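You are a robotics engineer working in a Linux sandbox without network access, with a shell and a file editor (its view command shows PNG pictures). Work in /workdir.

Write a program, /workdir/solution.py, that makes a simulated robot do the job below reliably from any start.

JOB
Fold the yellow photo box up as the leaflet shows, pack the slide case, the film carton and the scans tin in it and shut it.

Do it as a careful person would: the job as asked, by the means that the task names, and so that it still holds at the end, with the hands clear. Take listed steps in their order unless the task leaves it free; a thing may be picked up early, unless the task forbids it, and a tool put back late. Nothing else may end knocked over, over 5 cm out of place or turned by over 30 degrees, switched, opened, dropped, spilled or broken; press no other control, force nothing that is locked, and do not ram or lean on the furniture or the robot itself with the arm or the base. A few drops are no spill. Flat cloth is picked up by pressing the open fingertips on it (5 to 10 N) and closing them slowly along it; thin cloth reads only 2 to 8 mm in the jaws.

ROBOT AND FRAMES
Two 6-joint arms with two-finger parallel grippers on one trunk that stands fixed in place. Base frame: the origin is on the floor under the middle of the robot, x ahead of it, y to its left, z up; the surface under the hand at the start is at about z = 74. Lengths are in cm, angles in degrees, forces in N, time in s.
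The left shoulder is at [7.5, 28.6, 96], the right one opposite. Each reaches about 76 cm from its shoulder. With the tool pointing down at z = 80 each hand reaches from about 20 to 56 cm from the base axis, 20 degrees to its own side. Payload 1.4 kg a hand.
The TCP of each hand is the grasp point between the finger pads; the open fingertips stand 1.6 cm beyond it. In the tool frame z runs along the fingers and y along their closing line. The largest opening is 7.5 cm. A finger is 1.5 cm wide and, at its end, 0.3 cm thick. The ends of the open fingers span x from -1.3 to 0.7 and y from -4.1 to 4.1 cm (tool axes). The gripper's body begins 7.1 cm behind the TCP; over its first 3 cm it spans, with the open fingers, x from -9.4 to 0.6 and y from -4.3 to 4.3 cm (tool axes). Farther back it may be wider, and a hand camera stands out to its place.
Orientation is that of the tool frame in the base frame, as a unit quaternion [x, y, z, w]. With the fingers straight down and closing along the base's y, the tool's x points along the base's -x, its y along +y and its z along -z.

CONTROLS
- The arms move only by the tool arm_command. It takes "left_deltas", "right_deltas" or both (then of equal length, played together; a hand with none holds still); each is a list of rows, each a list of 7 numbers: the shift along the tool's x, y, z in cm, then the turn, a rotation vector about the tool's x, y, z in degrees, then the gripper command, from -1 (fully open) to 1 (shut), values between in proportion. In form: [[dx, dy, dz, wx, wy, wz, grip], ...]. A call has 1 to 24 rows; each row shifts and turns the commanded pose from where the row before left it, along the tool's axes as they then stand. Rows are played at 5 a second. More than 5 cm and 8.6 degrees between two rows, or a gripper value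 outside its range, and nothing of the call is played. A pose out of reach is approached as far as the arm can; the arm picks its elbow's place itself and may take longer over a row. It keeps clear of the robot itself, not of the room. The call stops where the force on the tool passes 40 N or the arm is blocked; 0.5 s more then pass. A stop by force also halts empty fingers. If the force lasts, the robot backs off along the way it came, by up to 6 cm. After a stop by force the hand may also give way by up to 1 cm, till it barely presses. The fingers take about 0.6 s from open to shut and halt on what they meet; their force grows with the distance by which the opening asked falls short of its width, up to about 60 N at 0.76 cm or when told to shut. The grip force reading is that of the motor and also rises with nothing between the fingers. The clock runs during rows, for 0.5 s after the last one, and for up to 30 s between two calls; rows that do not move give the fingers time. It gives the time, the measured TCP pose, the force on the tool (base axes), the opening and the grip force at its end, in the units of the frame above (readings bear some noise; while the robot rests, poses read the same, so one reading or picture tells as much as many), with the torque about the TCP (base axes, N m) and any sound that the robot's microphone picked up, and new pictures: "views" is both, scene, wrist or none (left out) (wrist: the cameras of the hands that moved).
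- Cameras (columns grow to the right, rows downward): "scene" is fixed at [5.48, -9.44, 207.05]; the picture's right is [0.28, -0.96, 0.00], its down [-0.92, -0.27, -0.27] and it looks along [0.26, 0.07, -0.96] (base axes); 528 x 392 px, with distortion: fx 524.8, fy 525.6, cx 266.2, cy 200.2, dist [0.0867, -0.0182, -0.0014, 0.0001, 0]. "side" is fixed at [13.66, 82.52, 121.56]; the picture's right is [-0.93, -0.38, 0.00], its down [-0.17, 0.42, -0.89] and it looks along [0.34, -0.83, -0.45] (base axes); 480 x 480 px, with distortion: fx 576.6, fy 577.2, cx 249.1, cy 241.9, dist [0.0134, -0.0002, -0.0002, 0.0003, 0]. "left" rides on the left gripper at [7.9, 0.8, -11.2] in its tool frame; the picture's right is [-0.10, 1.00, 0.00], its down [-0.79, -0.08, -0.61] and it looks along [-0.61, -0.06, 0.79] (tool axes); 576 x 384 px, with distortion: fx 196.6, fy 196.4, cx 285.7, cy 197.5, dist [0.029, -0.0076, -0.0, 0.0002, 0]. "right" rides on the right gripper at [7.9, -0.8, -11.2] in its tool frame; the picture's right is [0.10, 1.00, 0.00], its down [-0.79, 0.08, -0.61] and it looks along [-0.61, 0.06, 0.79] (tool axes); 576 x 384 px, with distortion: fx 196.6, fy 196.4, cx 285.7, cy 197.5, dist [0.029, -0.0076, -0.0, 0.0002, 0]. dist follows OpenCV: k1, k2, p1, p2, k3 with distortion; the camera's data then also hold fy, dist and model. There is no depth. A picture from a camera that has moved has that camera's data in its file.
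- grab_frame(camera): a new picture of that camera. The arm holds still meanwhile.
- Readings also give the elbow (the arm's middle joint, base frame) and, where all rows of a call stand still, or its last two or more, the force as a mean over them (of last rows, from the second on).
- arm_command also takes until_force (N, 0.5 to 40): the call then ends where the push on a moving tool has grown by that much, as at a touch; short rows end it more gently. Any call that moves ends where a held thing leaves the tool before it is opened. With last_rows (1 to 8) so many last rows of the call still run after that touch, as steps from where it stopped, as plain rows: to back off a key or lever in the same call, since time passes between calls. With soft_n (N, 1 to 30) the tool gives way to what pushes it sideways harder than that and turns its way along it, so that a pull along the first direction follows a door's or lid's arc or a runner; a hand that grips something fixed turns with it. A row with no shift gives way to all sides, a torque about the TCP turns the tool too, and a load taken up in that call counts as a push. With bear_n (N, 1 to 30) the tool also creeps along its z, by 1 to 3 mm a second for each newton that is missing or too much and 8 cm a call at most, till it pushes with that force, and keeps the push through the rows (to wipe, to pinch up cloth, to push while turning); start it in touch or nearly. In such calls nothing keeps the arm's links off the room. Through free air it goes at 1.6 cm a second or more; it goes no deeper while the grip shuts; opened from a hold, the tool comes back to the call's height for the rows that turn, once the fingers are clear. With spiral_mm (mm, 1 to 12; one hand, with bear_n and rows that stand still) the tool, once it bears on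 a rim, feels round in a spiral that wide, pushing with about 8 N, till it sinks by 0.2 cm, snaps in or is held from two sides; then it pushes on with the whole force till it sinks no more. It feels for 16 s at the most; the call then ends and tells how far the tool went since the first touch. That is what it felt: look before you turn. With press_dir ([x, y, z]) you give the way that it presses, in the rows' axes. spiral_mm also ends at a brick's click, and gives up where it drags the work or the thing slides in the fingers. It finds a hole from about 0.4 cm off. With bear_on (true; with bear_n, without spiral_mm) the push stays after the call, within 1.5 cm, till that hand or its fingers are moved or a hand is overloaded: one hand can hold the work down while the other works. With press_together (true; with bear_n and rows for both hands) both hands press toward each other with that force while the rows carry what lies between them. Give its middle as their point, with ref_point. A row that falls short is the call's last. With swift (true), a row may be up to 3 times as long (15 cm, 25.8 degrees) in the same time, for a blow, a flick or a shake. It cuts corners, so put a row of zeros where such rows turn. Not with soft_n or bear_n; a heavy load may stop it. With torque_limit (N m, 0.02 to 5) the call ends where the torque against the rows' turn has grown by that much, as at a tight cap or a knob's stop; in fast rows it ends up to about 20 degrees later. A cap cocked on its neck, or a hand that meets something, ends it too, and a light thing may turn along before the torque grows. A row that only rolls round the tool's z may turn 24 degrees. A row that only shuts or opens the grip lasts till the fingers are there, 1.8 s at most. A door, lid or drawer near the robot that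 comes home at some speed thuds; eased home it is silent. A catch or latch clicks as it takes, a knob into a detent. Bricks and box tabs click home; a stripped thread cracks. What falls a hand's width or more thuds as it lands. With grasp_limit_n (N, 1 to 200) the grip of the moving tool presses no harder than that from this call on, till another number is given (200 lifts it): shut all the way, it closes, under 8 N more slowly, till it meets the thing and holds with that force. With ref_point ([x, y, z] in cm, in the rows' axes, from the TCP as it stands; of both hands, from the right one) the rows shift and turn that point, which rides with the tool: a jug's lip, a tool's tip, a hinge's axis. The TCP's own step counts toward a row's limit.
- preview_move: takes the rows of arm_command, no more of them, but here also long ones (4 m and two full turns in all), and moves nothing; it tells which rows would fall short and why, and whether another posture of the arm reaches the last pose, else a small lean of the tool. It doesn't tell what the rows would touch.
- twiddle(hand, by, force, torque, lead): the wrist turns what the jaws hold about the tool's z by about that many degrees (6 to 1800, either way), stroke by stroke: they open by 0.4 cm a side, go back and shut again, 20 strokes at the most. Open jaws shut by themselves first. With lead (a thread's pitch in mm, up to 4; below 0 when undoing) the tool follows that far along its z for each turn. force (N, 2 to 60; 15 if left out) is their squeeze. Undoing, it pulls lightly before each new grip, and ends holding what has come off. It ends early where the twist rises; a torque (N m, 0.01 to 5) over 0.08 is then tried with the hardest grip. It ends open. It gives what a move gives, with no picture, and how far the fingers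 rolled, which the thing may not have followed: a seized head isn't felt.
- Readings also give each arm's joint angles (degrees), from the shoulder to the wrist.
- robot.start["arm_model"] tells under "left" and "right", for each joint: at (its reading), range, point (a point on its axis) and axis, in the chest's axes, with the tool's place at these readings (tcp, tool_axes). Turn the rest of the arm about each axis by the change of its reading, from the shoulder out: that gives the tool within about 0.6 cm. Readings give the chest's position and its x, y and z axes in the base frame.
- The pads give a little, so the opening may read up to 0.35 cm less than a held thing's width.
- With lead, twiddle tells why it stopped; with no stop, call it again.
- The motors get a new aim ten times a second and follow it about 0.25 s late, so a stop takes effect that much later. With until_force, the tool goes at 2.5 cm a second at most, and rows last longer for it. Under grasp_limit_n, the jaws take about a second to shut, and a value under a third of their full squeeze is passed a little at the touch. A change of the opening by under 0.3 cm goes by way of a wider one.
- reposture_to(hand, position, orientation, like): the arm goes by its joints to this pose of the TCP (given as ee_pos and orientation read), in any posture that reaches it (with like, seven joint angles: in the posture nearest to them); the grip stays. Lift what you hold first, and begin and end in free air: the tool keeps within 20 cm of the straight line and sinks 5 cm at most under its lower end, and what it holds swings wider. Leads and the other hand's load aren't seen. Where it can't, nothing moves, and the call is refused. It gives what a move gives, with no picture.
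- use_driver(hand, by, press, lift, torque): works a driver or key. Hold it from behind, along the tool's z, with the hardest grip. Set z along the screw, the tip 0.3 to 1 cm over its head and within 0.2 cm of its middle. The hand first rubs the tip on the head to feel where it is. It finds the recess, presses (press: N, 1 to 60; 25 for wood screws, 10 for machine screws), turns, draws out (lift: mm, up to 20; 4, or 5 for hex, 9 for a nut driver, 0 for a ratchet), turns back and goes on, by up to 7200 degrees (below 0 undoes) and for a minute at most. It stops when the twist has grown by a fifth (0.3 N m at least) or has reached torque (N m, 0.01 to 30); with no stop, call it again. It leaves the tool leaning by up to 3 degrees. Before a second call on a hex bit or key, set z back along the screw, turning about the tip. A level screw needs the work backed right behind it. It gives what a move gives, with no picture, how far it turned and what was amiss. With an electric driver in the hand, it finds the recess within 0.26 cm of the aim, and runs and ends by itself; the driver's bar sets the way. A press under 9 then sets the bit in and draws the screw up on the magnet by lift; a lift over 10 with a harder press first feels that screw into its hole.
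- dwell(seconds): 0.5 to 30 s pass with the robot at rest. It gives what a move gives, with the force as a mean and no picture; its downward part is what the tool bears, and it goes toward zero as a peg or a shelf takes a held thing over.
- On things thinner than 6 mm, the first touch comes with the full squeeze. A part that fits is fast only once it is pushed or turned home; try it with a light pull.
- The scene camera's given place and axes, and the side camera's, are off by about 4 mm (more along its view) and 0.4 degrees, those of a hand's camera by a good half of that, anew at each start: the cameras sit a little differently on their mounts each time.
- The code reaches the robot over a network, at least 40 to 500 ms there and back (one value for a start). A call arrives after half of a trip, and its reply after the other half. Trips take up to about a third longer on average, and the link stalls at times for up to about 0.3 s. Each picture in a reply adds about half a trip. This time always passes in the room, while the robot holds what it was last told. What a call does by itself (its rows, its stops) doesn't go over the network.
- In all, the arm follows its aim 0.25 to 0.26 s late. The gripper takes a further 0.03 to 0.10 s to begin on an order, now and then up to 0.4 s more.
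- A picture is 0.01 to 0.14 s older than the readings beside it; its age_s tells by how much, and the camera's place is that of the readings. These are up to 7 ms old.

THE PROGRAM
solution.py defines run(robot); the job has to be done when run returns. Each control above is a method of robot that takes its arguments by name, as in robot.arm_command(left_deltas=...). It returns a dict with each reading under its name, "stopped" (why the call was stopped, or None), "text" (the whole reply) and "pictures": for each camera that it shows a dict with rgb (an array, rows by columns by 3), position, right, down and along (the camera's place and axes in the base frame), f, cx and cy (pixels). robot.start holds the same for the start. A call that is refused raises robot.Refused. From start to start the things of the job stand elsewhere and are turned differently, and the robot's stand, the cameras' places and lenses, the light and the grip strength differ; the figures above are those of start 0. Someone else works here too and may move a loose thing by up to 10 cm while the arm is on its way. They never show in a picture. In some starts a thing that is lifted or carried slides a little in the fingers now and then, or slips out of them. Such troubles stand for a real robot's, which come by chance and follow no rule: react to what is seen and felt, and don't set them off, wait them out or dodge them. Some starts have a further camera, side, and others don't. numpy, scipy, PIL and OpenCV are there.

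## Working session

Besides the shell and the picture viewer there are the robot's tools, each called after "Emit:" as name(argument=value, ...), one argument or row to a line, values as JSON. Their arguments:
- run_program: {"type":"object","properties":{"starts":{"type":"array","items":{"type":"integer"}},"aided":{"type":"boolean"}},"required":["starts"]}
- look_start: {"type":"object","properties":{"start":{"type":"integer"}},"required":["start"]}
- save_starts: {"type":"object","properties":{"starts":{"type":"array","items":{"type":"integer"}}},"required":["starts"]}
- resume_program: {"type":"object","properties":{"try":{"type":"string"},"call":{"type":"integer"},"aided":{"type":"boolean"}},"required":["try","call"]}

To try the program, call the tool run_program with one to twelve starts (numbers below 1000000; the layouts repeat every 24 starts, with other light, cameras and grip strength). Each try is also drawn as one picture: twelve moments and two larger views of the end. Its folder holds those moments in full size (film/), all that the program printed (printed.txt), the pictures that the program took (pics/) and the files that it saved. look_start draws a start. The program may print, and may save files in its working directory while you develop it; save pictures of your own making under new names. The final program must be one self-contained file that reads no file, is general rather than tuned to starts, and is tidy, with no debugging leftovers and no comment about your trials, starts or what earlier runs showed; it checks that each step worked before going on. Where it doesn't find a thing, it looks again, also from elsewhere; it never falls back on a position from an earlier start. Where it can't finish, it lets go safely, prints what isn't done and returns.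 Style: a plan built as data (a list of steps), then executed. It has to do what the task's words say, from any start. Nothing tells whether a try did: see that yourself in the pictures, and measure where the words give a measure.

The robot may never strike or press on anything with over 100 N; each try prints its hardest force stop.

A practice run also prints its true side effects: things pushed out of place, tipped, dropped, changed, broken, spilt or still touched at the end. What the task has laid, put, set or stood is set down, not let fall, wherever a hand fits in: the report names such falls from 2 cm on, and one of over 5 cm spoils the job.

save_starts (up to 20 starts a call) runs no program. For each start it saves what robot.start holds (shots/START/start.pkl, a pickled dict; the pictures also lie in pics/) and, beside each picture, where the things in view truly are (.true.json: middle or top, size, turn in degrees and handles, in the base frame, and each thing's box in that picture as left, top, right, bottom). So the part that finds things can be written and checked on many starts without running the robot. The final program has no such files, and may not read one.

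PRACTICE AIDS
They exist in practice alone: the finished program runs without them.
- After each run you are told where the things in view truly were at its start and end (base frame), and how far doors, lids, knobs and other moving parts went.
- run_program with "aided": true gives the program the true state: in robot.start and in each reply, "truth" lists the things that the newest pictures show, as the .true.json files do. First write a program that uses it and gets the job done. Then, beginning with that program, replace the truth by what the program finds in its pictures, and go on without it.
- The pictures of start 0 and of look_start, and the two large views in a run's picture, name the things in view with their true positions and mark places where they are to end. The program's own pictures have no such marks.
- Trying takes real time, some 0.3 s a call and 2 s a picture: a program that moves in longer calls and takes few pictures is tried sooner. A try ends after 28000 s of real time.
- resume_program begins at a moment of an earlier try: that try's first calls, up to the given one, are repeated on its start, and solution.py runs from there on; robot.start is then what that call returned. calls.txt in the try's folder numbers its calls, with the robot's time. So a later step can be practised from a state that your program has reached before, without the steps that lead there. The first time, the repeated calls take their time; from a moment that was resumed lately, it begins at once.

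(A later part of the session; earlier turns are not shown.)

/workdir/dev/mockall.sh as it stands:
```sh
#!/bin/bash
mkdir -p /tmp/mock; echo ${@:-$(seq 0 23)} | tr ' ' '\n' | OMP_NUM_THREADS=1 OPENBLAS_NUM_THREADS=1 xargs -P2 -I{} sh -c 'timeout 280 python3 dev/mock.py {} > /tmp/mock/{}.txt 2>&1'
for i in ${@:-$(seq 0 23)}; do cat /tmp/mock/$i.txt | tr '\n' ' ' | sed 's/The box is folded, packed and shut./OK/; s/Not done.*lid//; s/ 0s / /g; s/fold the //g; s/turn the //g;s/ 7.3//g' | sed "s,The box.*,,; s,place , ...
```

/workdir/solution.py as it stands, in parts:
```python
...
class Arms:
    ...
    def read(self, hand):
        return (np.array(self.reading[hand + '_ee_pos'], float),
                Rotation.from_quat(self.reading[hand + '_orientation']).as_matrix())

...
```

View /tmp/m2.png

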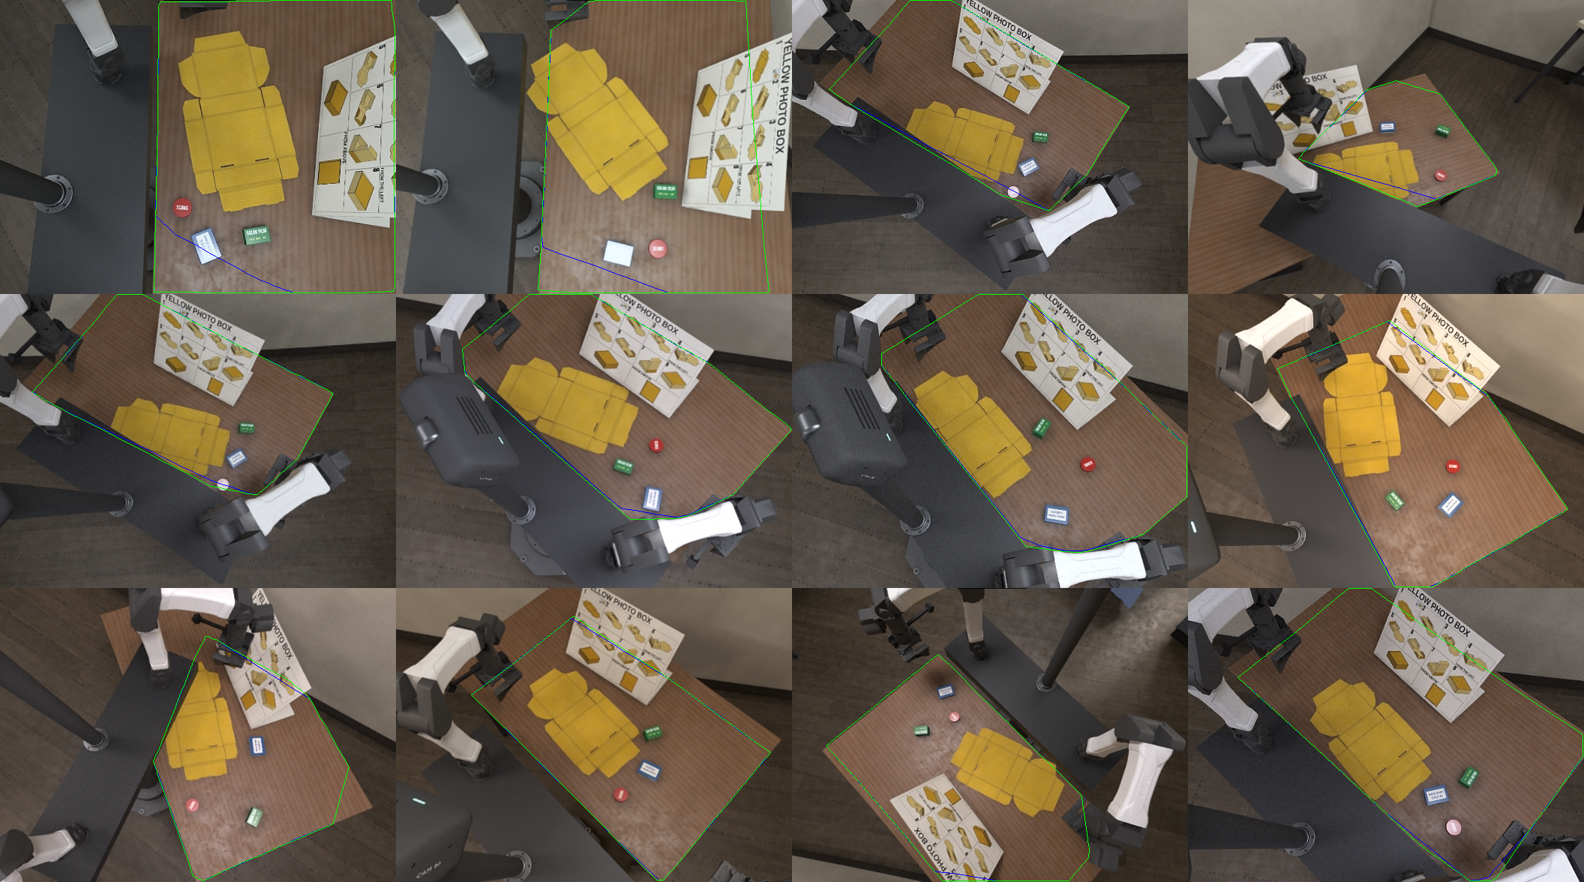

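```bash
cd /workdir; rm -rf src_060; cp -r src src_060; cat > final.sh <<'E'
#!/bin/bash
python3 - <<'P'
import glob
open('solution.py','w').write(''.join(open(f).read() for f in sorted(glob.glob('src/[a-h]_*.py'))).rstrip()+'\n')
P
python3 -m py_compile solution.py; rm -rf __pycache__; wc solution.py; awk 'length>128{print FNR}' solution.py; grep -n "open(\|pickle\|truth" solution.py
E
chmod +x final.sh; ./final.sh; head -20 solution.py; W=300 dev/mockall.sh 18 22
```

```text
  2407  15536 124039 solution.py
"""Folds the yellow photo box as its leaflet shows, packs three things in it and shuts it.

Lengths are in cm, angles in degrees.  The box frame has its origin on the table under the
middle of the base, -y toward the front wall and +y toward the lid.  A pose is a pair (p, R).
"""
from contextlib import suppress
from itertools import combinations, product

import cv2
import numpy as np
from scipy.ndimage import gaussian_filter1d, map_coordinates, uniform_filter
from scipy.spatial import ConvexHull, cKDTree
from scipy.spatial.distance import cdist
from scipy.spatial.transform import Rotation

# ---------------------------------------------------------------- geometry
X, Y, Z = np.eye(3)
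TABLE = 74.0


#18 [40 18 36] <left back ear in [38 4 0] 14s Aslr[38 -28] Afir[50 -28] c Pslr Pfir Pscr OK calls sim 830 cpu 28 

#22 [26 21 33] <left side up [40 -2 10] 5s Asll[56 12]m Ascr[56 -16] c <roll the inner wall over the ears [31 4 0] c <left wing up [38 -4 10] c <back wall up [36 -4 -20] Asll[60 10] c PslN Asll[58 10] PsllH Pfir Pscr <shut the lid [32 6 0] c OK calls 483 sim 960 cpu 21 
```

Emit:
run_program(
  starts=[200,201,202,203,204,205,206,207,208,209,210,211],
  aided=false,
)

```text
start 200: the program ran to its end; ended at 978 s after 482 calls; force stops 0; side effects: none; picture: runs/060_start200/film.png
truly, at the start (base frame, cm): yellow photo box middle [46.7, 20.6, 74.1], turned 12.0 degrees; slide case middle [71.5, -15.4, 75.1], turned -121.0 degrees; yellow photo box inside top [46.7, 20.7, 74.3], turned 12.0 degrees; film carton middle [61.6, -9.8, 75.9], turned -130.0 degrees; scans tin middle [39.9, -4.8, 74.9], turned -42.0 degrees; yellow photo box left side middle [35.7, 18.2, 74.1], turned to 0.0 degrees (shut 90.0, open 0.0); yellow photo box left front ear middle [37.9, 8.2, 74.1], turned to -0.0 degrees (shut 90.0, open 0.0); yellow photo box left back ear middle [33.5, 28.2, 74.1], turned to 0.0 degrees (shut 90.0, open 0.0); yellow photo box front wall middle [48.9, 10.5, 74.1], turned to -0.0 degrees (shut 90.0, open 0.0); yellow photo box wall top middle [49.5, 7.5, 74.1], turned to -0.0 degrees (shut 90.0, open 0.0); yellow photo box back wall middle [44.6, 30.7, 74.1], turned to -0.0 degrees (shut 90.0, open 0.0); yellow photo box inner wall middle [50.2, 4.7, 74.1], turned to -0.0 degrees (shut 90.0, open 0.0); yellow photo box left lid wing middle [32.5, 38.4, 74.1], turned to 0.0 degrees (shut 90.0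, open 0.0); yellow photo box right side middle [57.8, 22.9, 74.1], turned to -0.0 degrees (shut 90.0, open 0.0); yellow photo box right front ear middle [60.0, 12.9, 74.1], turned to -0.0 degrees (shut 90.0, open 0.0); yellow photo box lid middle [42.5, 40.2, 74.1], turned to 0.0 degrees (shut 90.0, open 0.0)
truly, at the end (base frame, cm): yellow photo box middle [43.5, -16.3, 74.1], turned -2.0 degrees; slide case middle [71.5, -15.4, 75.1], turned -121.0 degrees; yellow photo box inside top [43.5, -16.2, 74.3], turned -2.0 degrees; film carton middle [38.8, -37.2, 75.9], turned 178.0 degrees; scans tin middle [51.0, -37.7, 74.9], turned -142.0 degrees; yellow photo box left front ear middle [37.0, -23.1, 77.3], turned to 97.0 degrees (shut 90.0, open 0.0); yellow photo box inner wall middle [43.0, -32.6, 74.2], turned to -0.0 degrees (shut 90.0, open 0.0); yellow photo box wall top middle [43.1, -29.7, 74.2], turned to 0.0 degrees (shut 90.0, open 0.0); yellow photo box front wall middle [43.2, -26.7, 74.2], turned to 0.0 degrees (shut 90.0, open 0.0); yellow photo box left side middle [34.3, -16.1, 76.8], turned to 78.5 degrees (shut 90.0, open 0.0); yellow photo box right front ear middle [50.4, -23.5, 77.8], turned to 97.4 degrees (shut 90.0, open 0.0); yellow photo box left back ear middle [37.4, -9.1, 77.3], turned to 95.5 degrees (shut 90.0, open 0.0); yellow photo box lid flap middle [44.3, 13.1, 74.2], turned to 0.0 degrees (shut 90.0, open 0.0); yellow photo box right side middle [53.3, -16.6, 76.6], turned to 65.1 degrees (shut 90.0, open 0.0)
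truly, parts that move: yellow photo box left side turns from 90 (shut) to 0 (open) degrees: 0 at the start, 0 to 139.5 on the way, 78.5 at the end; yellow photo box left front ear turns from 90 (shut) to 0 (open) degrees: -0 at the start, -10.6 to 172 on the way, 97 at the end; yellow photo box left back ear turns from 90 (shut) to 0 (open) degrees: 0 at the start, -10.6 to 169.7 on the way, 95.5 at the end; yellow photo box front wall turns from 90 (shut) to 0 (open) degrees: -0 at the start, -0.1 to 0.4 on the way, 0 at the end; yellow photo box wall top turns from 90 (shut) to 0 (open) degrees: -0 at the start, -0.4 to 0.2 on the way, 0 at the end; yellow photo box back wall turns from 90 (shut) to 0 (open) degrees: -0 at the start, -0.3 to 0.2 on the way, 0.1 at the end; yellow photo box inner wall turns from 90 (shut) to 0 (open) degrees: -0 at the start, -0.1 to 1.4 on the way, -0 at the end; yellow photo box left lid wing turns from 90 (shut) to 0 (open) degrees: 0 at the start, 0 to 0.1 on the way, 0.1 at the end
Stopped: the front wall did not come up. Not done: fold the front wall up; set the left side upright; set the right side upright; roll the inner wall over the ears; fold the left wing up; fold the right wing up; fold the flap up; fold the back wall up; pack the slide case; pack the film carton; pack the scans tin; shut the lid

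start 201: the program ran to its end; ended at 993 s after 474 calls; force stops 3, the hardest at 47 N; side effects: none; picture: runs/060_start201/film.png
truly, at the start (base frame, cm): yellow photo box middle [42.8, 5.9, 74.1], turned -11.0 degrees; slide case middle [33.7, -19.0, 75.1], turned -135.0 degrees; yellow photo box inside top [42.8, 6.1, 74.3], turned -11.0 degrees; film carton middle [52.1, -31.5, 75.9], turned 178.0 degrees; scans tin middle [42.9, -29.9, 74.9], turned 93.0 degrees; yellow photo box left side middle [31.7, 8.2, 74.1], turned to -0.0 degrees (shut 90.0, open 0.0); yellow photo box left front ear middle [29.6, -1.9, 74.1], turned to -0.0 degrees (shut 90.0, open 0.0); yellow photo box left back ear middle [33.7, 18.2, 74.1], turned to 0.0 degrees (shut 90.0, open 0.0); yellow photo box front wall middle [40.7, -4.2, 74.1], turned to -0.0 degrees (shut 90.0, open 0.0); yellow photo box wall top middle [40.1, -7.1, 74.1], turned to -0.0 degrees (shut 90.0, open 0.0); yellow photo box inner wall middle [39.5, -10.0, 74.1], turned to -0.0 degrees (shut 90.0, open 0.0); yellow photo box back wall middle [44.8, 16.1, 74.1], turned to -0.0 degrees (shut 90.0, open 0.0); yellow photo box left lid wing middle [36.8, 28.0, 74.1], turned to 0.0 degrees (shut 90.0, open 0.0); yellow photo box right side middle [53.9, 3.7, 74.1], turned to -0.0 degrees (shut 90.0, open 0.0); yellow photo box right front ear middle [51.8, -6.4, 74.1], turned to -0.0 degrees (shut 90.0, open 0.0); yellow photo box lid middle [46.8, 25.7, 74.1], turned to 0.0 degrees (shut 90.0, open 0.0)
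truly, at the end (base frame, cm): yellow photo box middle [38.0, 4.9, 74.1], turned 7.0 degrees; slide case middle [41.2, 4.9, 75.4], turned -83.0 degrees; yellow photo box inside top [38.0, 5.1, 74.3], turned 7.0 degrees; film carton middle [33.7, 7.9, 76.2], turned -174.0 degrees; scans tin middle [34.7, 2.2, 75.2], turned 100.0 degrees; yellow photo box left back ear middle [31.4, 11.5, 76.8], turned to 89.6 degrees (shut 90.0, open 0.0); yellow photo box back wall middle [37.1, 12.6, 76.8], turned to 87.7 degrees (shut 90.0, open 0.0); yellow photo box right back ear middle [42.8, 12.9, 76.8], turned to 89.5 degrees (shut 90.0, open 0.0); yellow photo box lid middle [37.9, 5.6, 79.3], turned to 93.5 degrees (shut 90.0, open 0.0); yellow photo box left lid wing middle [29.8, 4.4, 77.3], turned to 91.6 degrees (shut 90.0, open 0.0); yellow photo box left side middle [29.4, 3.9, 76.8], turned to 89.6 degrees (shut 90.0, open 0.0)
truly, parts that move: yellow photo box left side turns from 90 (shut) to 0 (open) degrees: -0 at the start, -0 to 142.7 on the way, 89.6 at the end; yellow photo box left front ear turns from 90 (shut) to 0 (open) degrees: -0 at the start, -18.1 to 172 on the way, 89.6 at the end; yellow photo box left back ear turns from 90 (shut) to 0 (open) degrees: 0 at the start, -18.1 to 170.5 on the way, 89.6 at the end; yellow photo box front wall turns from 90 (shut) to 0 (open) degrees: -0 at the start, -0.2 to 90.6 on the way, 89.5 at the end; yellow photo box wall top turns from 90 (shut) to 0 (open) degrees: -0 at the start, -0.5 to 81.4 on the way, 80.6 at the end; yellow photo box inner wall turns from 90 (shut) to 0 (open) degrees: -0 at the start, -0.2 to 125.9 on the way, 98.5 at the end; yellow photo box back wall turns from 90 (shut) to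 0 (open) degrees: -0 at the start, -1.2 to 90.5 on the way, 87.7 at the end; yellow photo box left lid wing turns from 90 (shut) to 0 (open) degrees: 0 at the start, 0 to 160.6 on the way, 91.6 at the end
The box is folded, packed and shut.

start 202: the program ran to its end; ended at 1121 s after 529 calls; force stops 1, the hardest at 40 N; side effects: none; picture: runs/060_start202/film.png
truly, at the start (base frame, cm): yellow photo box middle [26.6, 8.8, 74.1], turned 25.0 degrees; slide case middle [45.0, -20.8, 75.1], turned 179.0 degrees; yellow photo box inside top [26.5, 8.9, 74.3], turned 25.0 degrees; film carton middle [43.8, -12.1, 75.9], turned 99.0 degrees; scans tin middle [21.9, -15.8, 74.9], turned -161.0 degrees; yellow photo box front wall middle [30.9, -0.6, 74.1], turned to -0.0 degrees (shut 90.0, open 0.0); yellow photo box wall top middle [32.2, -3.3, 74.1], turned to -0.0 degrees (shut 90.0, open 0.0); yellow photo box left side middle [16.3, 4.0, 74.1], turned to -0.0 degrees (shut 90.0, open 0.0); yellow photo box left front ear middle [20.7, -5.3, 74.1], turned to -0.0 degrees (shut 90.0, open 0.0); yellow photo box inner wall middle [33.5, -5.9, 74.1], turned to -0.0 degrees (shut 90.0, open 0.0); yellow photo box right side middle [36.8, 13.6, 74.1], turned to -0.0 degrees (shut 90.0, open 0.0); yellow photo box back wall middle [22.2, 18.1, 74.1], turned to -0.0 degrees (shut 90.0, open 0.0); yellow photo box right front ear middle [41.1, 4.3, 74.1], turned to -0.0 degrees (shut 90.0, open 0.0); yellow photo box left back ear middle [12.0, 13.3, 74.1], turned to 0.0 degrees (shut 90.0, open 0.0); yellow photo box right back ear middle [32.4, 22.9, 74.1], turned to 0.0 degrees (shut 90.0, open 0.0); yellow photo box lid middle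 [18.0, 27.0, 74.1], turned to -0.0 degrees (shut 90.0, open 0.0)
truly, at the end (base frame, cm): yellow photo box middle [35.5, 4.7, 74.1], turned 1.0 degrees; slide case middle [32.4, 4.3, 75.4], turned -88.0 degrees; yellow photo box inside top [35.5, 4.8, 74.3], turned 1.0 degrees; film carton middle [39.1, 8.2, 76.2], turned -179.0 degrees; scans tin middle [39.4, 2.3, 75.2], turned -162.0 degrees; yellow photo box left back ear middle [29.6, 11.7, 76.8], turned to 94.0 degrees (shut 90.0, open 0.0); yellow photo box back wall middle [35.3, 12.4, 76.8], turned to 88.6 degrees (shut 90.0, open 0.0); yellow photo box right back ear middle [41.1, 12.1, 76.8], turned to 89.5 degrees (shut 90.0, open 0.0); yellow photo box lid middle [35.5, 5.3, 79.1], turned to 94.0 degrees (shut 90.0, open 0.0); yellow photo box left lid wing middle [27.4, 4.9, 77.1], turned to 91.6 degrees (shut 90.0, open 0.0); yellow photo box left side middle [26.8, 4.5, 76.8], turned to 89.8 degrees (shut 90.0, open 0.0)
truly, parts that move: yellow photo box front wall turns from 90 (shut) to 0 (open) degrees: -0 at the start, -0.4 to 90.6 on the way, 89.6 at the end; yellow photo box wall top turns from 90 (shut) to 0 (open) degrees: -0 at the start, -0.9 to 80.8 on the way, 79.9 at the end; yellow photo box left side turns from 90 (shut) to 0 (open) degrees: -0 at the start, -0 to 140.8 on the way, 89.8 at the end; yellow photo box left front ear turns from 90 (shut) to 0 (open) degrees: -0 at the start, -12.7 to 170 on the way, 89.6 at the end; yellow photo box inner wall turns from 90 (shut) to 0 (open) degrees: -0 at the start, -0 to 124 on the way, 99.2 at the end; yellow photo box right side turns from 90 (shut) to 0 (open) degrees: -0 at the start, -0 to 146.9 on the way, 89.6 at the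 end; yellow photo box back wall turns from 90 (shut) to 0 (open) degrees: -0 at the start, -0.8 to 90.5 on the way, 88.6 at the end; yellow photo box right front ear turns from 90 (shut) to 0 (open) degrees: -0 at the start, -28.1 to 169.7 on the way, 89.6 at the end
The box is folded, packed and shut.

start 203: the program ran to its end; ended at 629 s after 390 calls; force stops 0; side effects: none; picture: runs/060_start203/film.png
truly, at the start (base frame, cm): yellow photo box middle [47.8, 16.6, 74.1], turned -1.0 degrees; slide case middle [68.3, -18.2, 75.1], turned 107.0 degrees; yellow photo box inside top [47.8, 16.7, 74.3], turned -1.0 degrees; film carton middle [34.5, -28.1, 75.9], turned -120.0 degrees; scans tin middle [49.2, -24.0, 74.9], turned -55.0 degrees; yellow photo box left front ear middle [36.4, 6.4, 74.1], turned to -0.0 degrees (shut 90.0, open 0.0); yellow photo box left side middle [36.5, 16.7, 74.1], turned to -0.0 degrees (shut 90.0, open 0.0); yellow photo box front wall middle [47.7, 6.2, 74.1], turned to -0.0 degrees (shut 90.0, open 0.0); yellow photo box wall top middle [47.7, 3.2, 74.1], turned to -0.0 degrees (shut 90.0, open 0.0); yellow photo box inner wall middle [47.7, 0.3, 74.1], turned to -0.0 degrees (shut 90.0, open 0.0); yellow photo box left back ear middle [36.6, 26.9, 74.1], turned to 0.0 degrees (shut 90.0, open 0.0); yellow photo box back wall middle [47.9, 26.9, 74.1], turned to -0.0 degrees (shut 90.0, open 0.0); yellow photo box right front ear middle [59.0, 6.2, 74.1], turned to -0.0 degrees (shut 90.0, open 0.0); yellow photo box right side middle [59.1, 16.5, 74.1], turned to -0.0 degrees (shut 90.0, open 0.0); yellow photo box left lid wing middle [37.8, 37.1, 74.1], turned to 0.0 degrees (shut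 90.0, open 0.0); yellow photo box right back ear middle [59.2, 26.7, 74.1], turned to 0.0 degrees (shut 90.0, open 0.0)
truly, at the end (base frame, cm): yellow photo box middle [45.1, 3.3, 74.1], turned 15.0 degrees; slide case middle [68.3, -18.2, 75.1], turned 107.0 degrees; yellow photo box inside top [45.1, 3.5, 74.3], turned 15.0 degrees; film carton middle [34.5, -28.1, 75.9], turned -120.0 degrees; scans tin middle [49.2, -24.0, 74.9], turned -55.0 degrees; yellow photo box lid flap middle [37.7, 31.8, 74.1], turned to 0.0 degrees (shut 90.0, open 0.0); yellow photo box left lid wing middle [30.1, 20.5, 74.2], turned to 0.3 degrees (shut 90.0, open 0.0); yellow photo box lid middle [40.0, 22.8, 74.2], turned to -0.1 degrees (shut 90.0, open 0.0); yellow photo box right lid wing middle [49.8, 25.7, 74.2], turned to 0.1 degrees (shut 90.0, open 0.0); yellow photo box left back ear middle [36.6, 8.6, 77.7], turned to 90.6 degrees (shut 90.0, open 0.0); yellow photo box back wall middle [42.5, 13.3, 74.2], turned to 0.1 degrees (shut 90.0, open 0.0); yellow photo box right back ear middle [49.8, 12.3, 77.7], turned to 86.0 degrees (shut 90.0, open 0.0)
truly, parts that move: yellow photo box left front ear turns from 90 (shut) to 0 (open) degrees: -0 at the start, -5.1 to 170.8 on the way, 94.8 at the end; yellow photo box left side turns from 90 (shut) to 0 (open) degrees: -0 at the start, -0 to 137.1 on the way, 67.4 at the end; yellow photo box front wall turns from 90 (shut) to 0 (open) degrees: -0 at the start, -0.5 to 0.4 on the way, 0.1 at the end; yellow photo box wall top turns from 90 (shut) to 0 (open) degrees: -0 at the start, -0.8 to 6.7 on the way, 0.9 at the end; yellow photo box inner wall turns from 90 (shut) to 0 (open) degrees: -0 at the start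, -0 to 52.4 on the way, 23.1 at the end; yellow photo box left back ear turns from 90 (shut) to 0 (open) degrees: 0 at the start, -5.1 to 163.7 on the way, 90.6 at the end; yellow photo box back wall turns from 90 (shut) to 0 (open) degrees: -0 at the start, -0.2 to 0.3 on the way, 0.1 at the end; yellow photo box right front ear turns from 90 (shut) to 0 (open) degrees: -0 at the start, -25.2 to -0 on the way, -9.1 at the end
Stopped: the right arm cannot get there. Not done: turn the right front ear in; fold the front wall up; set the left side upright; set the right side upright; roll the inner wall over the ears; fold the left wing up; fold the right wing up; fold the flap up; fold the back wall up; pack the slide case; pack the film carton; pack the scans tin; shut the lid

start 204: the program ran to its end; ended at 1034 s after 498 calls; force stops 1, the hardest at 46 N; side effects: none; picture: runs/060_start204/film.png
truly, at the start (base frame, cm): yellow photo box middle [41.0, 11.7, 74.1], turned -12.0 degrees; slide case middle [27.7, -18.0, 75.1], turned 83.0 degrees; yellow photo box inside top [41.1, 11.9, 74.3], turned -12.0 degrees; film carton middle [46.0, -22.9, 75.9], turned -20.0 degrees; scans tin middle [53.9, -10.2, 74.9], turned -138.0 degrees; yellow photo box left side middle [30.0, 14.1, 74.1], turned to -0.0 degrees (shut 90.0, open 0.0); yellow photo box left front ear middle [27.8, 4.1, 74.1], turned to -0.0 degrees (shut 90.0, open 0.0); yellow photo box inner wall middle [37.6, -4.2, 74.1], turned to -0.0 degrees (shut 90.0, open 0.0); yellow photo box front wall middle [38.9, 1.6, 74.1], turned to -0.0 degrees (shut 90.0, open 0.0); yellow photo box left back ear middle [32.1, 24.1, 74.1], turned to 0.0 degrees (shut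 90.0, open 0.0); yellow photo box wall top middle [38.3, -1.3, 74.1], turned to -0.0 degrees (shut 90.0, open 0.0); yellow photo box back wall middle [43.2, 21.8, 74.1], turned to -0.0 degrees (shut 90.0, open 0.0); yellow photo box right side middle [52.1, 9.4, 74.1], turned to -0.0 degrees (shut 90.0, open 0.0); yellow photo box right front ear middle [49.9, -0.6, 74.1], turned to -0.0 degrees (shut 90.0, open 0.0); yellow photo box left lid wing middle [35.3, 33.9, 74.1], turned to 0.0 degrees (shut 90.0, open 0.0); yellow photo box right back ear middle [54.2, 19.4, 74.1], turned to 0.0 degrees (shut 90.0, open 0.0)
truly, at the end (base frame, cm): yellow photo box middle [35.7, 5.5, 74.1], turned 7.0 degrees; slide case middle [32.3, 5.2, 75.4], turned -82.0 degrees; yellow photo box inside top [35.7, 5.7, 74.3], turned 7.0 degrees; film carton middle [38.7, 9.5, 76.2], turned 6.0 degrees; scans tin middle [39.8, 3.4, 75.2], turned -121.0 degrees; yellow photo box left back ear middle [29.2, 11.9, 76.8], turned to 92.9 degrees (shut 90.0, open 0.0); yellow photo box back wall middle [34.8, 13.2, 76.8], turned to 88.5 degrees (shut 90.0, open 0.0); yellow photo box right back ear middle [40.5, 13.5, 76.8], turned to 89.5 degrees (shut 90.0, open 0.0); yellow photo box lid middle [35.6, 6.1, 79.1], turned to 94.1 degrees (shut 90.0, open 0.0); yellow photo box left lid wing middle [27.6, 4.9, 77.1], turned to 91.0 degrees (shut 90.0, open 0.0); yellow photo box left side middle [27.1, 4.4, 76.8], turned to 89.8 degrees (shut 90.0, open 0.0)
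truly, parts that move: yellow photo box left side turns from 90 (shut) to 0 (open) degrees: -0 at the start, -0 to 146.2 on the way, 89.8 at the end; yellow photo box left front ear turns from 90 (shut) to 0 (open) degrees: -0 at the start, -27.7 to 172 on the way, 89.6 at the end; yellow photo box inner wall turns from 90 (shut) to 0 (open) degrees: -0 at the start, -0.1 to 106.8 on the way, 90.2 at the end; yellow photo box front wall turns from 90 (shut) to 0 (open) degrees: -0 at the start, -0.2 to 90.7 on the way, 89.5 at the end; yellow photo box left back ear turns from 90 (shut) to 0 (open) degrees: 0 at the start, -27.6 to 170.5 on the way, 92.9 at the end; yellow photo box wall top turns from 90 (shut) to 0 (open) degrees: -0 at the start, -0.5 to 92.5 on the way, 89 at the end; yellow photo box back wall turns from 90 (shut) to 0 (open) degrees: -0 at the start, -1.2 to 90.6 on the way, 88.5 at the end; yellow photo box right side turns from 90 (shut) to 0 (open) degrees: -0 at the start, -0 to 141.6 on the way, 89.6 at the end
The box is folded, packed and shut.

start 205: the program ran to its end; ended at 900 s after 465 calls; force stops 0; side effects: none; picture: runs/060_start205/film.png
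truly, at the start (base frame, cm): yellow photo box middle [35.6, 13.8, 74.1], turned 22.0 degrees; slide case middle [28.4, -26.3, 75.1], turned 32.0 degrees; yellow photo box inside top [35.5, 14.0, 74.3], turned 22.0 degrees; film carton middle [29.6, -11.9, 75.9], turned -66.0 degrees; scans tin middle [43.5, -14.7, 74.9], turned -135.0 degrees; yellow photo box back wall middle [31.6, 23.4, 74.1], turned to -0.0 degrees (shut 90.0, open 0.0); yellow photo box right side middle [46.0, 18.2, 74.1], turned to -0.0 degrees (shut 90.0, open 0.0); yellow photo box front wall middle [39.5, 4.3, 74.1], turned to -0.0 degrees (shut 90.0, open 0.0); yellow photo box left side middle [25.1, 9.5, 74.1], turned to -0.0 degrees (shut 90.0, open 0.0); yellow photo box right back ear middle [42.1, 27.6, 74.1], turned to 0.0 degrees (shut 90.0, open 0.0); yellow photo box wall top middle [40.6, 1.5, 74.1], turned to -0.0 degrees (shut 90.0, open 0.0); yellow photo box left back ear middle [21.2, 19.0, 74.1], turned to 0.0 degrees (shut 90.0, open 0.0); yellow photo box right front ear middle [49.9, 8.7, 74.1], turned to -0.0 degrees (shut 90.0, open 0.0); yellow photo box left front ear middle [29.0, 0.1, 74.1], turned to -0.0 degrees (shut 90.0, open 0.0); yellow photo box inner wall middle [41.8, -1.2, 74.1], turned to -0.0 degrees (shut 90.0, open 0.0); yellow photo box lid middle [27.9, 32.5, 74.1], turned to 0.0 degrees (shut 90.0, open 0.0)
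truly, at the end (base frame, cm): yellow photo box middle [31.9, 1.5, 74.1], turned 0.0 degrees; slide case middle [35.5, 1.8, 75.4], turned 91.0 degrees; yellow photo box inside top [31.9, 1.6, 74.3], turned 0.0 degrees; film carton middle [27.9, 4.3, 76.2], turned 0.0 degrees; scans tin middle [28.4, -1.6, 75.2], turned -46.0 degrees; yellow photo box left back ear middle [26.2, 8.7, 76.8], turned to 91.0 degrees (shut 90.0, open 0.0); yellow photo box back wall middle [31.9, 9.2, 76.8], turned to 88.3 degrees (shut 90.0, open 0.0); yellow photo box wall top middle [32.0, -5.9, 79.5], turned to 89.5 degrees (shut 90.0, open 0.0); yellow photo box right back ear middle [37.6, 8.9, 76.8], turned to 89.5 degrees (shut 90.0, open 0.0); yellow photo box left front ear middle [26.3, -5.9, 76.8], turned to 89.6 degrees (shut 90.0, open 0.0); yellow photo box front wall middle [32.0, -6.2, 76.8], turned to 89.5 degrees (shut 90.0, open 0.0); yellow photo box inner wall middle [32.0, -5.5, 76.8], turned to 89.7 degrees (shut 90.0, open 0.0); yellow photo box lid flap middle [32.0, -5.1, 76.6], turned to 85.5 degrees (shut 90.0, open 0.0)
truly, parts that move: yellow photo box back wall turns from 90 (shut) to 0 (open) degrees: -0 at the start, -1.8 to 90.6 on the way, 88.3 at the end; yellow photo box right side turns from 90 (shut) to 0 (open) degrees: -0 at the start, -0 to 143.7 on the way, 89.7 at the end; yellow photo box front wall turns from 90 (shut) to 0 (open) degrees: -0 at the start, -0.2 to 90.7 on the way, 89.5 at the end; yellow photo box left side turns from 90 (shut) to 0 (open) degrees: -0 at the start, -0 to 142.8 on the way, 89.7 at the end; yellow photo box right back ear turns from 90 (shut) to 0 (open) degrees: 0 at the start, -20.9 to 156.6 on the way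, 89.5 at the end; yellow photo box wall top turns from 90 (shut) to 0 (open) degrees: -0 at the start, -0.4 to 89.9 on the way, 89.5 at the end; yellow photo box left back ear turns from 90 (shut) to 0 (open) degrees: 0 at the start, -14.6 to 172 on the way, 91 at the end; yellow photo box right front ear turns from 90 (shut) to 0 (open) degrees: -0 at the start, -20.9 to 171.6 on the way, 90.9 at the end
The box is folded, packed and shut.

start 206: the program ran to its end; ended at 1081 s after 523 calls; force stops 2, the hardest at 45 N; side effects: none; picture: runs/060_start206/film.png
truly, at the start (base frame, cm): yellow photo box middle [35.3, 20.9, 74.1], turned 19.0 degrees; slide case middle [37.1, -9.5, 75.1], turned 15.0 degrees; yellow photo box inside top [35.3, 21.1, 74.3], turned 19.0 degrees; film carton middle [28.4, -6.2, 75.9], turned -72.0 degrees; scans tin middle [29.6, -21.6, 74.9], turned 98.0 degrees; yellow photo box left side middle [24.6, 17.3, 74.1], turned to -0.0 degrees (shut 90.0, open 0.0); yellow photo box left front ear middle [28.0, 7.6, 74.1], turned to -0.0 degrees (shut 90.0, open 0.0); yellow photo box front wall middle [38.7, 11.2, 74.1], turned to -0.0 degrees (shut 90.0, open 0.0); yellow photo box left back ear middle [21.3, 27.0, 74.1], turned to 0.0 degrees (shut 90.0, open 0.0); yellow photo box wall top middle [39.6, 8.4, 74.1], turned to -0.0 degrees (shut 90.0, open 0.0); yellow photo box back wall middle [32.0, 30.7, 74.1], turned to -0.0 degrees (shut 90.0, open 0.0); yellow photo box inner wall middle [40.6, 5.6, 74.1], turned to -0.0 degrees (shut 90.0, open 0.0); yellow photo box right side middle [46.0, 24.6, 74.1], turned to -0.0 degrees (shut 90.0, open 0.0); yellow photo box right front ear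 middle [49.3, 14.9, 74.1], turned to -0.0 degrees (shut 90.0, open 0.0); yellow photo box left lid wing middle [19.0, 37.0, 74.1], turned to 0.0 degrees (shut 90.0, open 0.0); yellow photo box right back ear middle [42.7, 34.3, 74.1], turned to 0.0 degrees (shut 90.0, open 0.0)
truly, at the end (base frame, cm): yellow photo box middle [34.6, 6.3, 74.1], turned 6.0 degrees; slide case middle [31.2, 5.9, 75.4], turned 96.0 degrees; yellow photo box inside top [34.6, 6.4, 74.3], turned 6.0 degrees; film carton middle [37.6, 9.8, 76.2], turned -174.0 degrees; scans tin middle [38.8, 4.0, 75.2], turned 133.0 degrees; yellow photo box back wall middle [33.9, 14.0, 76.8], turned to 88.2 degrees (shut 90.0, open 0.0); yellow photo box left back ear middle [28.2, 12.8, 76.8], turned to 93.5 degrees (shut 90.0, open 0.0); yellow photo box right back ear middle [39.6, 14.1, 76.8], turned to 89.5 degrees (shut 90.0, open 0.0); yellow photo box lid middle [34.6, 6.9, 79.1], turned to 94.4 degrees (shut 90.0, open 0.0); yellow photo box left lid wing middle [26.5, 5.9, 77.1], turned to 92.8 degrees (shut 90.0, open 0.0); yellow photo box left side middle [26.0, 5.4, 76.8], turned to 89.9 degrees (shut 90.0, open 0.0); yellow photo box right lid wing middle [42.6, 7.5, 77.1], turned to 94.5 degrees (shut 90.0, open 0.0); yellow photo box right side middle [43.3, 7.1, 76.8], turned to 89.7 degrees (shut 90.0, open 0.0)
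truly, parts that move: yellow photo box left side turns from 90 (shut) to 0 (open) degrees: -0 at the start, -0 to 142 on the way, 89.9 at the end; yellow photo box left front ear turns from 90 (shut) to 0 (open) degrees: -0 at the start, -16.2 to 172 on the way, 89.6 at the end; yellow photo box front wall turns from 90 (shut) to 0 (open) degrees: -0 at the start, -0.2 to 90.6 on the way, 89.6 at the end; yellow photo box left back ear turns from 90 (shut) to 0 (open) degrees: 0 at the start, -16.1 to 170.9 on the way, 93.5 at the end; yellow photo box wall top turns from 90 (shut) to 0 (open) degrees: -0 at the start, -0.6 to 80.4 on the way, 79.6 at the end; yellow photo box back wall turns from 90 (shut) to 0 (open) degrees: -0 at the start, -1.2 to 90.6 on the way, 88.2 at the end; yellow photo box inner wall turns from 90 (shut) to 0 (open) degrees: -0 at the start, -0.1 to 127.8 on the way, 99.5 at the end; yellow photo box right side turns from 90 (shut) to 0 (open) degrees: -0 at the start, -0 to 142.7 on the way, 89.7 at the end
The box is folded, packed and shut.

start 207: the program ran to its end; ended at 1136 s after 659 calls; force stops 0; side effects: none; picture: runs/060_start207/film.png
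truly, at the start (base frame, cm): yellow photo box middle [47.6, 1.8, 74.1], turned 12.0 degrees; slide case middle [53.4, -30.3, 75.1], turned 19.0 degrees; yellow photo box inside top [47.5, 1.9, 74.3], turned 12.0 degrees; film carton middle [63.5, -15.6, 75.9], turned 60.0 degrees; scans tin middle [39.5, -24.8, 74.9], turned 152.0 degrees; yellow photo box left front ear middle [38.6, -10.6, 74.1], turned to -0.0 degrees (shut 90.0, open 0.0); yellow photo box left back ear middle [34.4, 9.4, 74.1], turned to 0.0 degrees (shut 90.0, open 0.0); yellow photo box left side middle [36.5, -0.6, 74.1], turned to -0.0 degrees (shut 90.0, open 0.0); yellow photo box inner wall middle [51.0, -14.1, 74.1], turned to -0.0 degrees (shut 90.0, open 0.0); yellow photo box wall top middle [50.3, -11.3, 74.1], turned to -0.0 degrees (shut 90.0, open 0.0); yellow photo box left lid wing middle [33.3, 19.6, 74.1], turned to 0.0 degrees (shut 90.0, open 0.0); yellow photo box front wall middle [49.7, -8.3, 74.1], turned to -0.0 degrees (shut 90.0, open 0.0); yellow photo box back wall middle [45.4, 11.9, 74.1], turned to -0.0 degrees (shut 90.0, open 0.0); yellow photo box lid middle [43.4, 21.4, 74.1], turned to 0.0 degrees (shut 90.0, open 0.0); yellow photo box right front ear middle [60.8, -5.9, 74.1], turned to -0.0 degrees (shut 90.0, open 0.0); yellow photo box lid flap middle [41.4, 30.6, 74.1], turned to 0.0 degrees (shut 90.0, open 0.0)
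truly, at the end (base frame, cm): yellow photo box middle [43.5, 5.0, 74.1], turned 1.0 degrees; slide case middle [40.1, 5.0, 75.4], turned 91.0 degrees; yellow photo box inside top [43.5, 5.2, 74.3], turned 1.0 degrees; film carton middle [47.0, 8.5, 76.2], turned 0.0 degrees; scans tin middle [47.3, 2.3, 75.2], turned -148.0 degrees; yellow photo box left back ear middle [37.6, 12.2, 76.8], turned to 89.6 degrees (shut 90.0, open 0.0); yellow photo box back wall middle [43.4, 12.7, 76.8], turned to 88.3 degrees (shut 90.0, open 0.0); yellow photo box left lid wing middle [35.4, 5.3, 77.1], turned to 92.9 degrees (shut 90.0, open 0.0); yellow photo box right back ear middle [49.1, 12.4, 76.8], turned to 89.5 degrees (shut 90.0, open 0.0); yellow photo box left side middle [34.8, 4.9, 76.8], turned to 89.6 degrees (shut 90.0, open 0.0); yellow photo box lid middle [43.5, 5.6, 79.2], turned to 93.9 degrees (shut 90.0, open 0.0)
truly, parts that move: yellow photo box left front ear turns from 90 (shut) to 0 (open) degrees: -0 at the start, -8.8 to 170.4 on the way, 89.6 at the end; yellow photo box left back ear turns from 90 (shut) to 0 (open) degrees: 0 at the start, -8.7 to 165.8 on the way, 89.6 at the end; yellow photo box left side turns from 90 (shut) to 0 (open) degrees: -0 at the start, -0 to 138.9 on the way, 89.6 at the end; yellow photo box inner wall turns from 90 (shut) to 0 (open) degrees: -0 at the start, -0 to 123.9 on the way, 92.7 at the end; yellow photo box wall top turns from 90 (shut) to 0 (open) degrees: -0 at the start, -0.8 to 87.5 on the way, 86.5 at the end; yellow photo box left lid wing turns from 90 (shut) to 0 (open) degrees: 0 at the start, 0 to 159.2 on the way, 92.9 at the end; yellow photo box front wall turns from 90 (shut) to 0 (open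) degrees: -0 at the start, -0.4 to 90.6 on the way, 89.5 at the end; yellow photo box back wall turns from 90 (shut) to 0 (open) degrees: -0 at the start, -2.2 to 90.5 on the way, 88.3 at the end
The box is folded, packed and shut.

start 208: the program ran to its end; ended at 988 s after 536 calls; force stops 2, the hardest at 44 N; side effects: none; picture: runs/060_start208/film.png
truly, at the start (base frame, cm): yellow photo box middle [39.2, 21.5, 74.1], turned 17.0 degrees; slide case middle [53.7, -16.6, 75.1], turned -8.0 degrees; yellow photo box inside top [39.1, 21.7, 74.3], turned 17.0 degrees; film carton middle [54.4, -0.7, 75.9], turned 60.0 degrees; scans tin middle [35.3, -4.1, 74.9], turned 85.0 degrees; yellow photo box left side middle [28.4, 18.2, 74.1], turned to -0.0 degrees (shut 90.0, open 0.0); yellow photo box front wall middle [42.2, 11.6, 74.1], turned to -0.0 degrees (shut 90.0, open 0.0); yellow photo box left front ear middle [31.4, 8.4, 74.1], turned to -0.0 degrees (shut 90.0, open 0.0); yellow photo box back wall middle [36.2, 31.4, 74.1], turned to -0.0 degrees (shut 90.0, open 0.0); yellow photo box left back ear middle [25.4, 28.0, 74.1], turned to 0.0 degrees (shut 90.0, open 0.0); yellow photo box wall top middle [43.1, 8.8, 74.1], turned to -0.0 degrees (shut 90.0, open 0.0); yellow photo box inner wall middle [43.9, 5.9, 74.1], turned to -0.0 degrees (shut 90.0, open 0.0); yellow photo box right side middle [50.0, 24.8, 74.1], turned to -0.0 degrees (shut 90.0, open 0.0); yellow photo box right front ear middle [53.0, 15.0, 74.1], turned to -0.0 degrees (shut 90.0, open 0.0); yellow photo box right back ear middle [47.0, 34.6, 74.1], turned to 0.0 degrees (shut 90.0, open 0.0); yellow photo box lid middle [33.3, 40.8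, 74.1], turned to 0.0 degrees (shut 90.0, open 0.0)
truly, at the end (base frame, cm): yellow photo box middle [35.6, 7.6, 74.1], turned 11.0 degrees; slide case middle [32.4, 6.7, 75.4], turned 101.0 degrees; yellow photo box inside top [35.6, 7.8, 74.3], turned 11.0 degrees; film carton middle [38.6, 11.8, 76.2], turned 10.0 degrees; scans tin middle [40.2, 5.8, 75.2], turned 124.0 degrees; yellow photo box back wall middle [34.1, 15.2, 76.8], turned to 89.5 degrees (shut 90.0, open 0.0); yellow photo box left back ear middle [28.6, 13.8, 76.8], turned to 89.6 degrees (shut 90.0, open 0.0); yellow photo box right back ear middle [39.8, 15.9, 76.8], turned to 89.6 degrees (shut 90.0, open 0.0); yellow photo box lid middle [35.5, 8.2, 79.1], turned to 93.1 degrees (shut 90.0, open 0.0); yellow photo box left lid wing middle [27.5, 6.4, 77.1], turned to 92.0 degrees (shut 90.0, open 0.0); yellow photo box left side middle [27.1, 6.0, 76.8], turned to 89.6 degrees (shut 90.0, open 0.0); yellow photo box right lid wing middle [43.3, 9.5, 77.1], turned to 97.2 degrees (shut 90.0, open 0.0); yellow photo box right side middle [44.1, 9.3, 76.8], turned to 89.6 degrees (shut 90.0, open 0.0)
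truly, parts that move: yellow photo box left side turns from 90 (shut) to 0 (open) degrees: -0 at the start, -0 to 144.8 on the way, 89.6 at the end; yellow photo box front wall turns from 90 (shut) to 0 (open) degrees: -0 at the start, -0.3 to 90.6 on the way, 89.5 at the end; yellow photo box left front ear turns from 90 (shut) to 0 (open) degrees: -0 at the start, -19.1 to 171.8 on the way, 89.6 at the end; yellow photo box back wall turns from 90 (shut) to 0 (open) degrees: -0 at the start, -1.2 to 90.5 on the way, 89.5 at the end; yellow photo box left back ear turns from 90 (shut) to 0 (open) degrees: 0 at the start, -19.4 to 167.7 on the way, 89.6 at the end; yellow photo box wall top turns from 90 (shut) to 0 (open) degrees: -0 at the start, -0.6 to 81.4 on the way, 80.5 at the end; yellow photo box inner wall turns from 90 (shut) to 0 (open) degrees: -0 at the start, -0.1 to 126.3 on the way, 98.7 at the end; yellow photo box right side turns from 90 (shut) to 0 (open) degrees: -0 at the start, -0 to 144.8 on the way, 89.6 at the end
The box is folded, packed and shut.

start 209: the program ran to its end; ended at 981 s after 539 calls; force stops 0; side effects: none; picture: runs/060_start209/film.png
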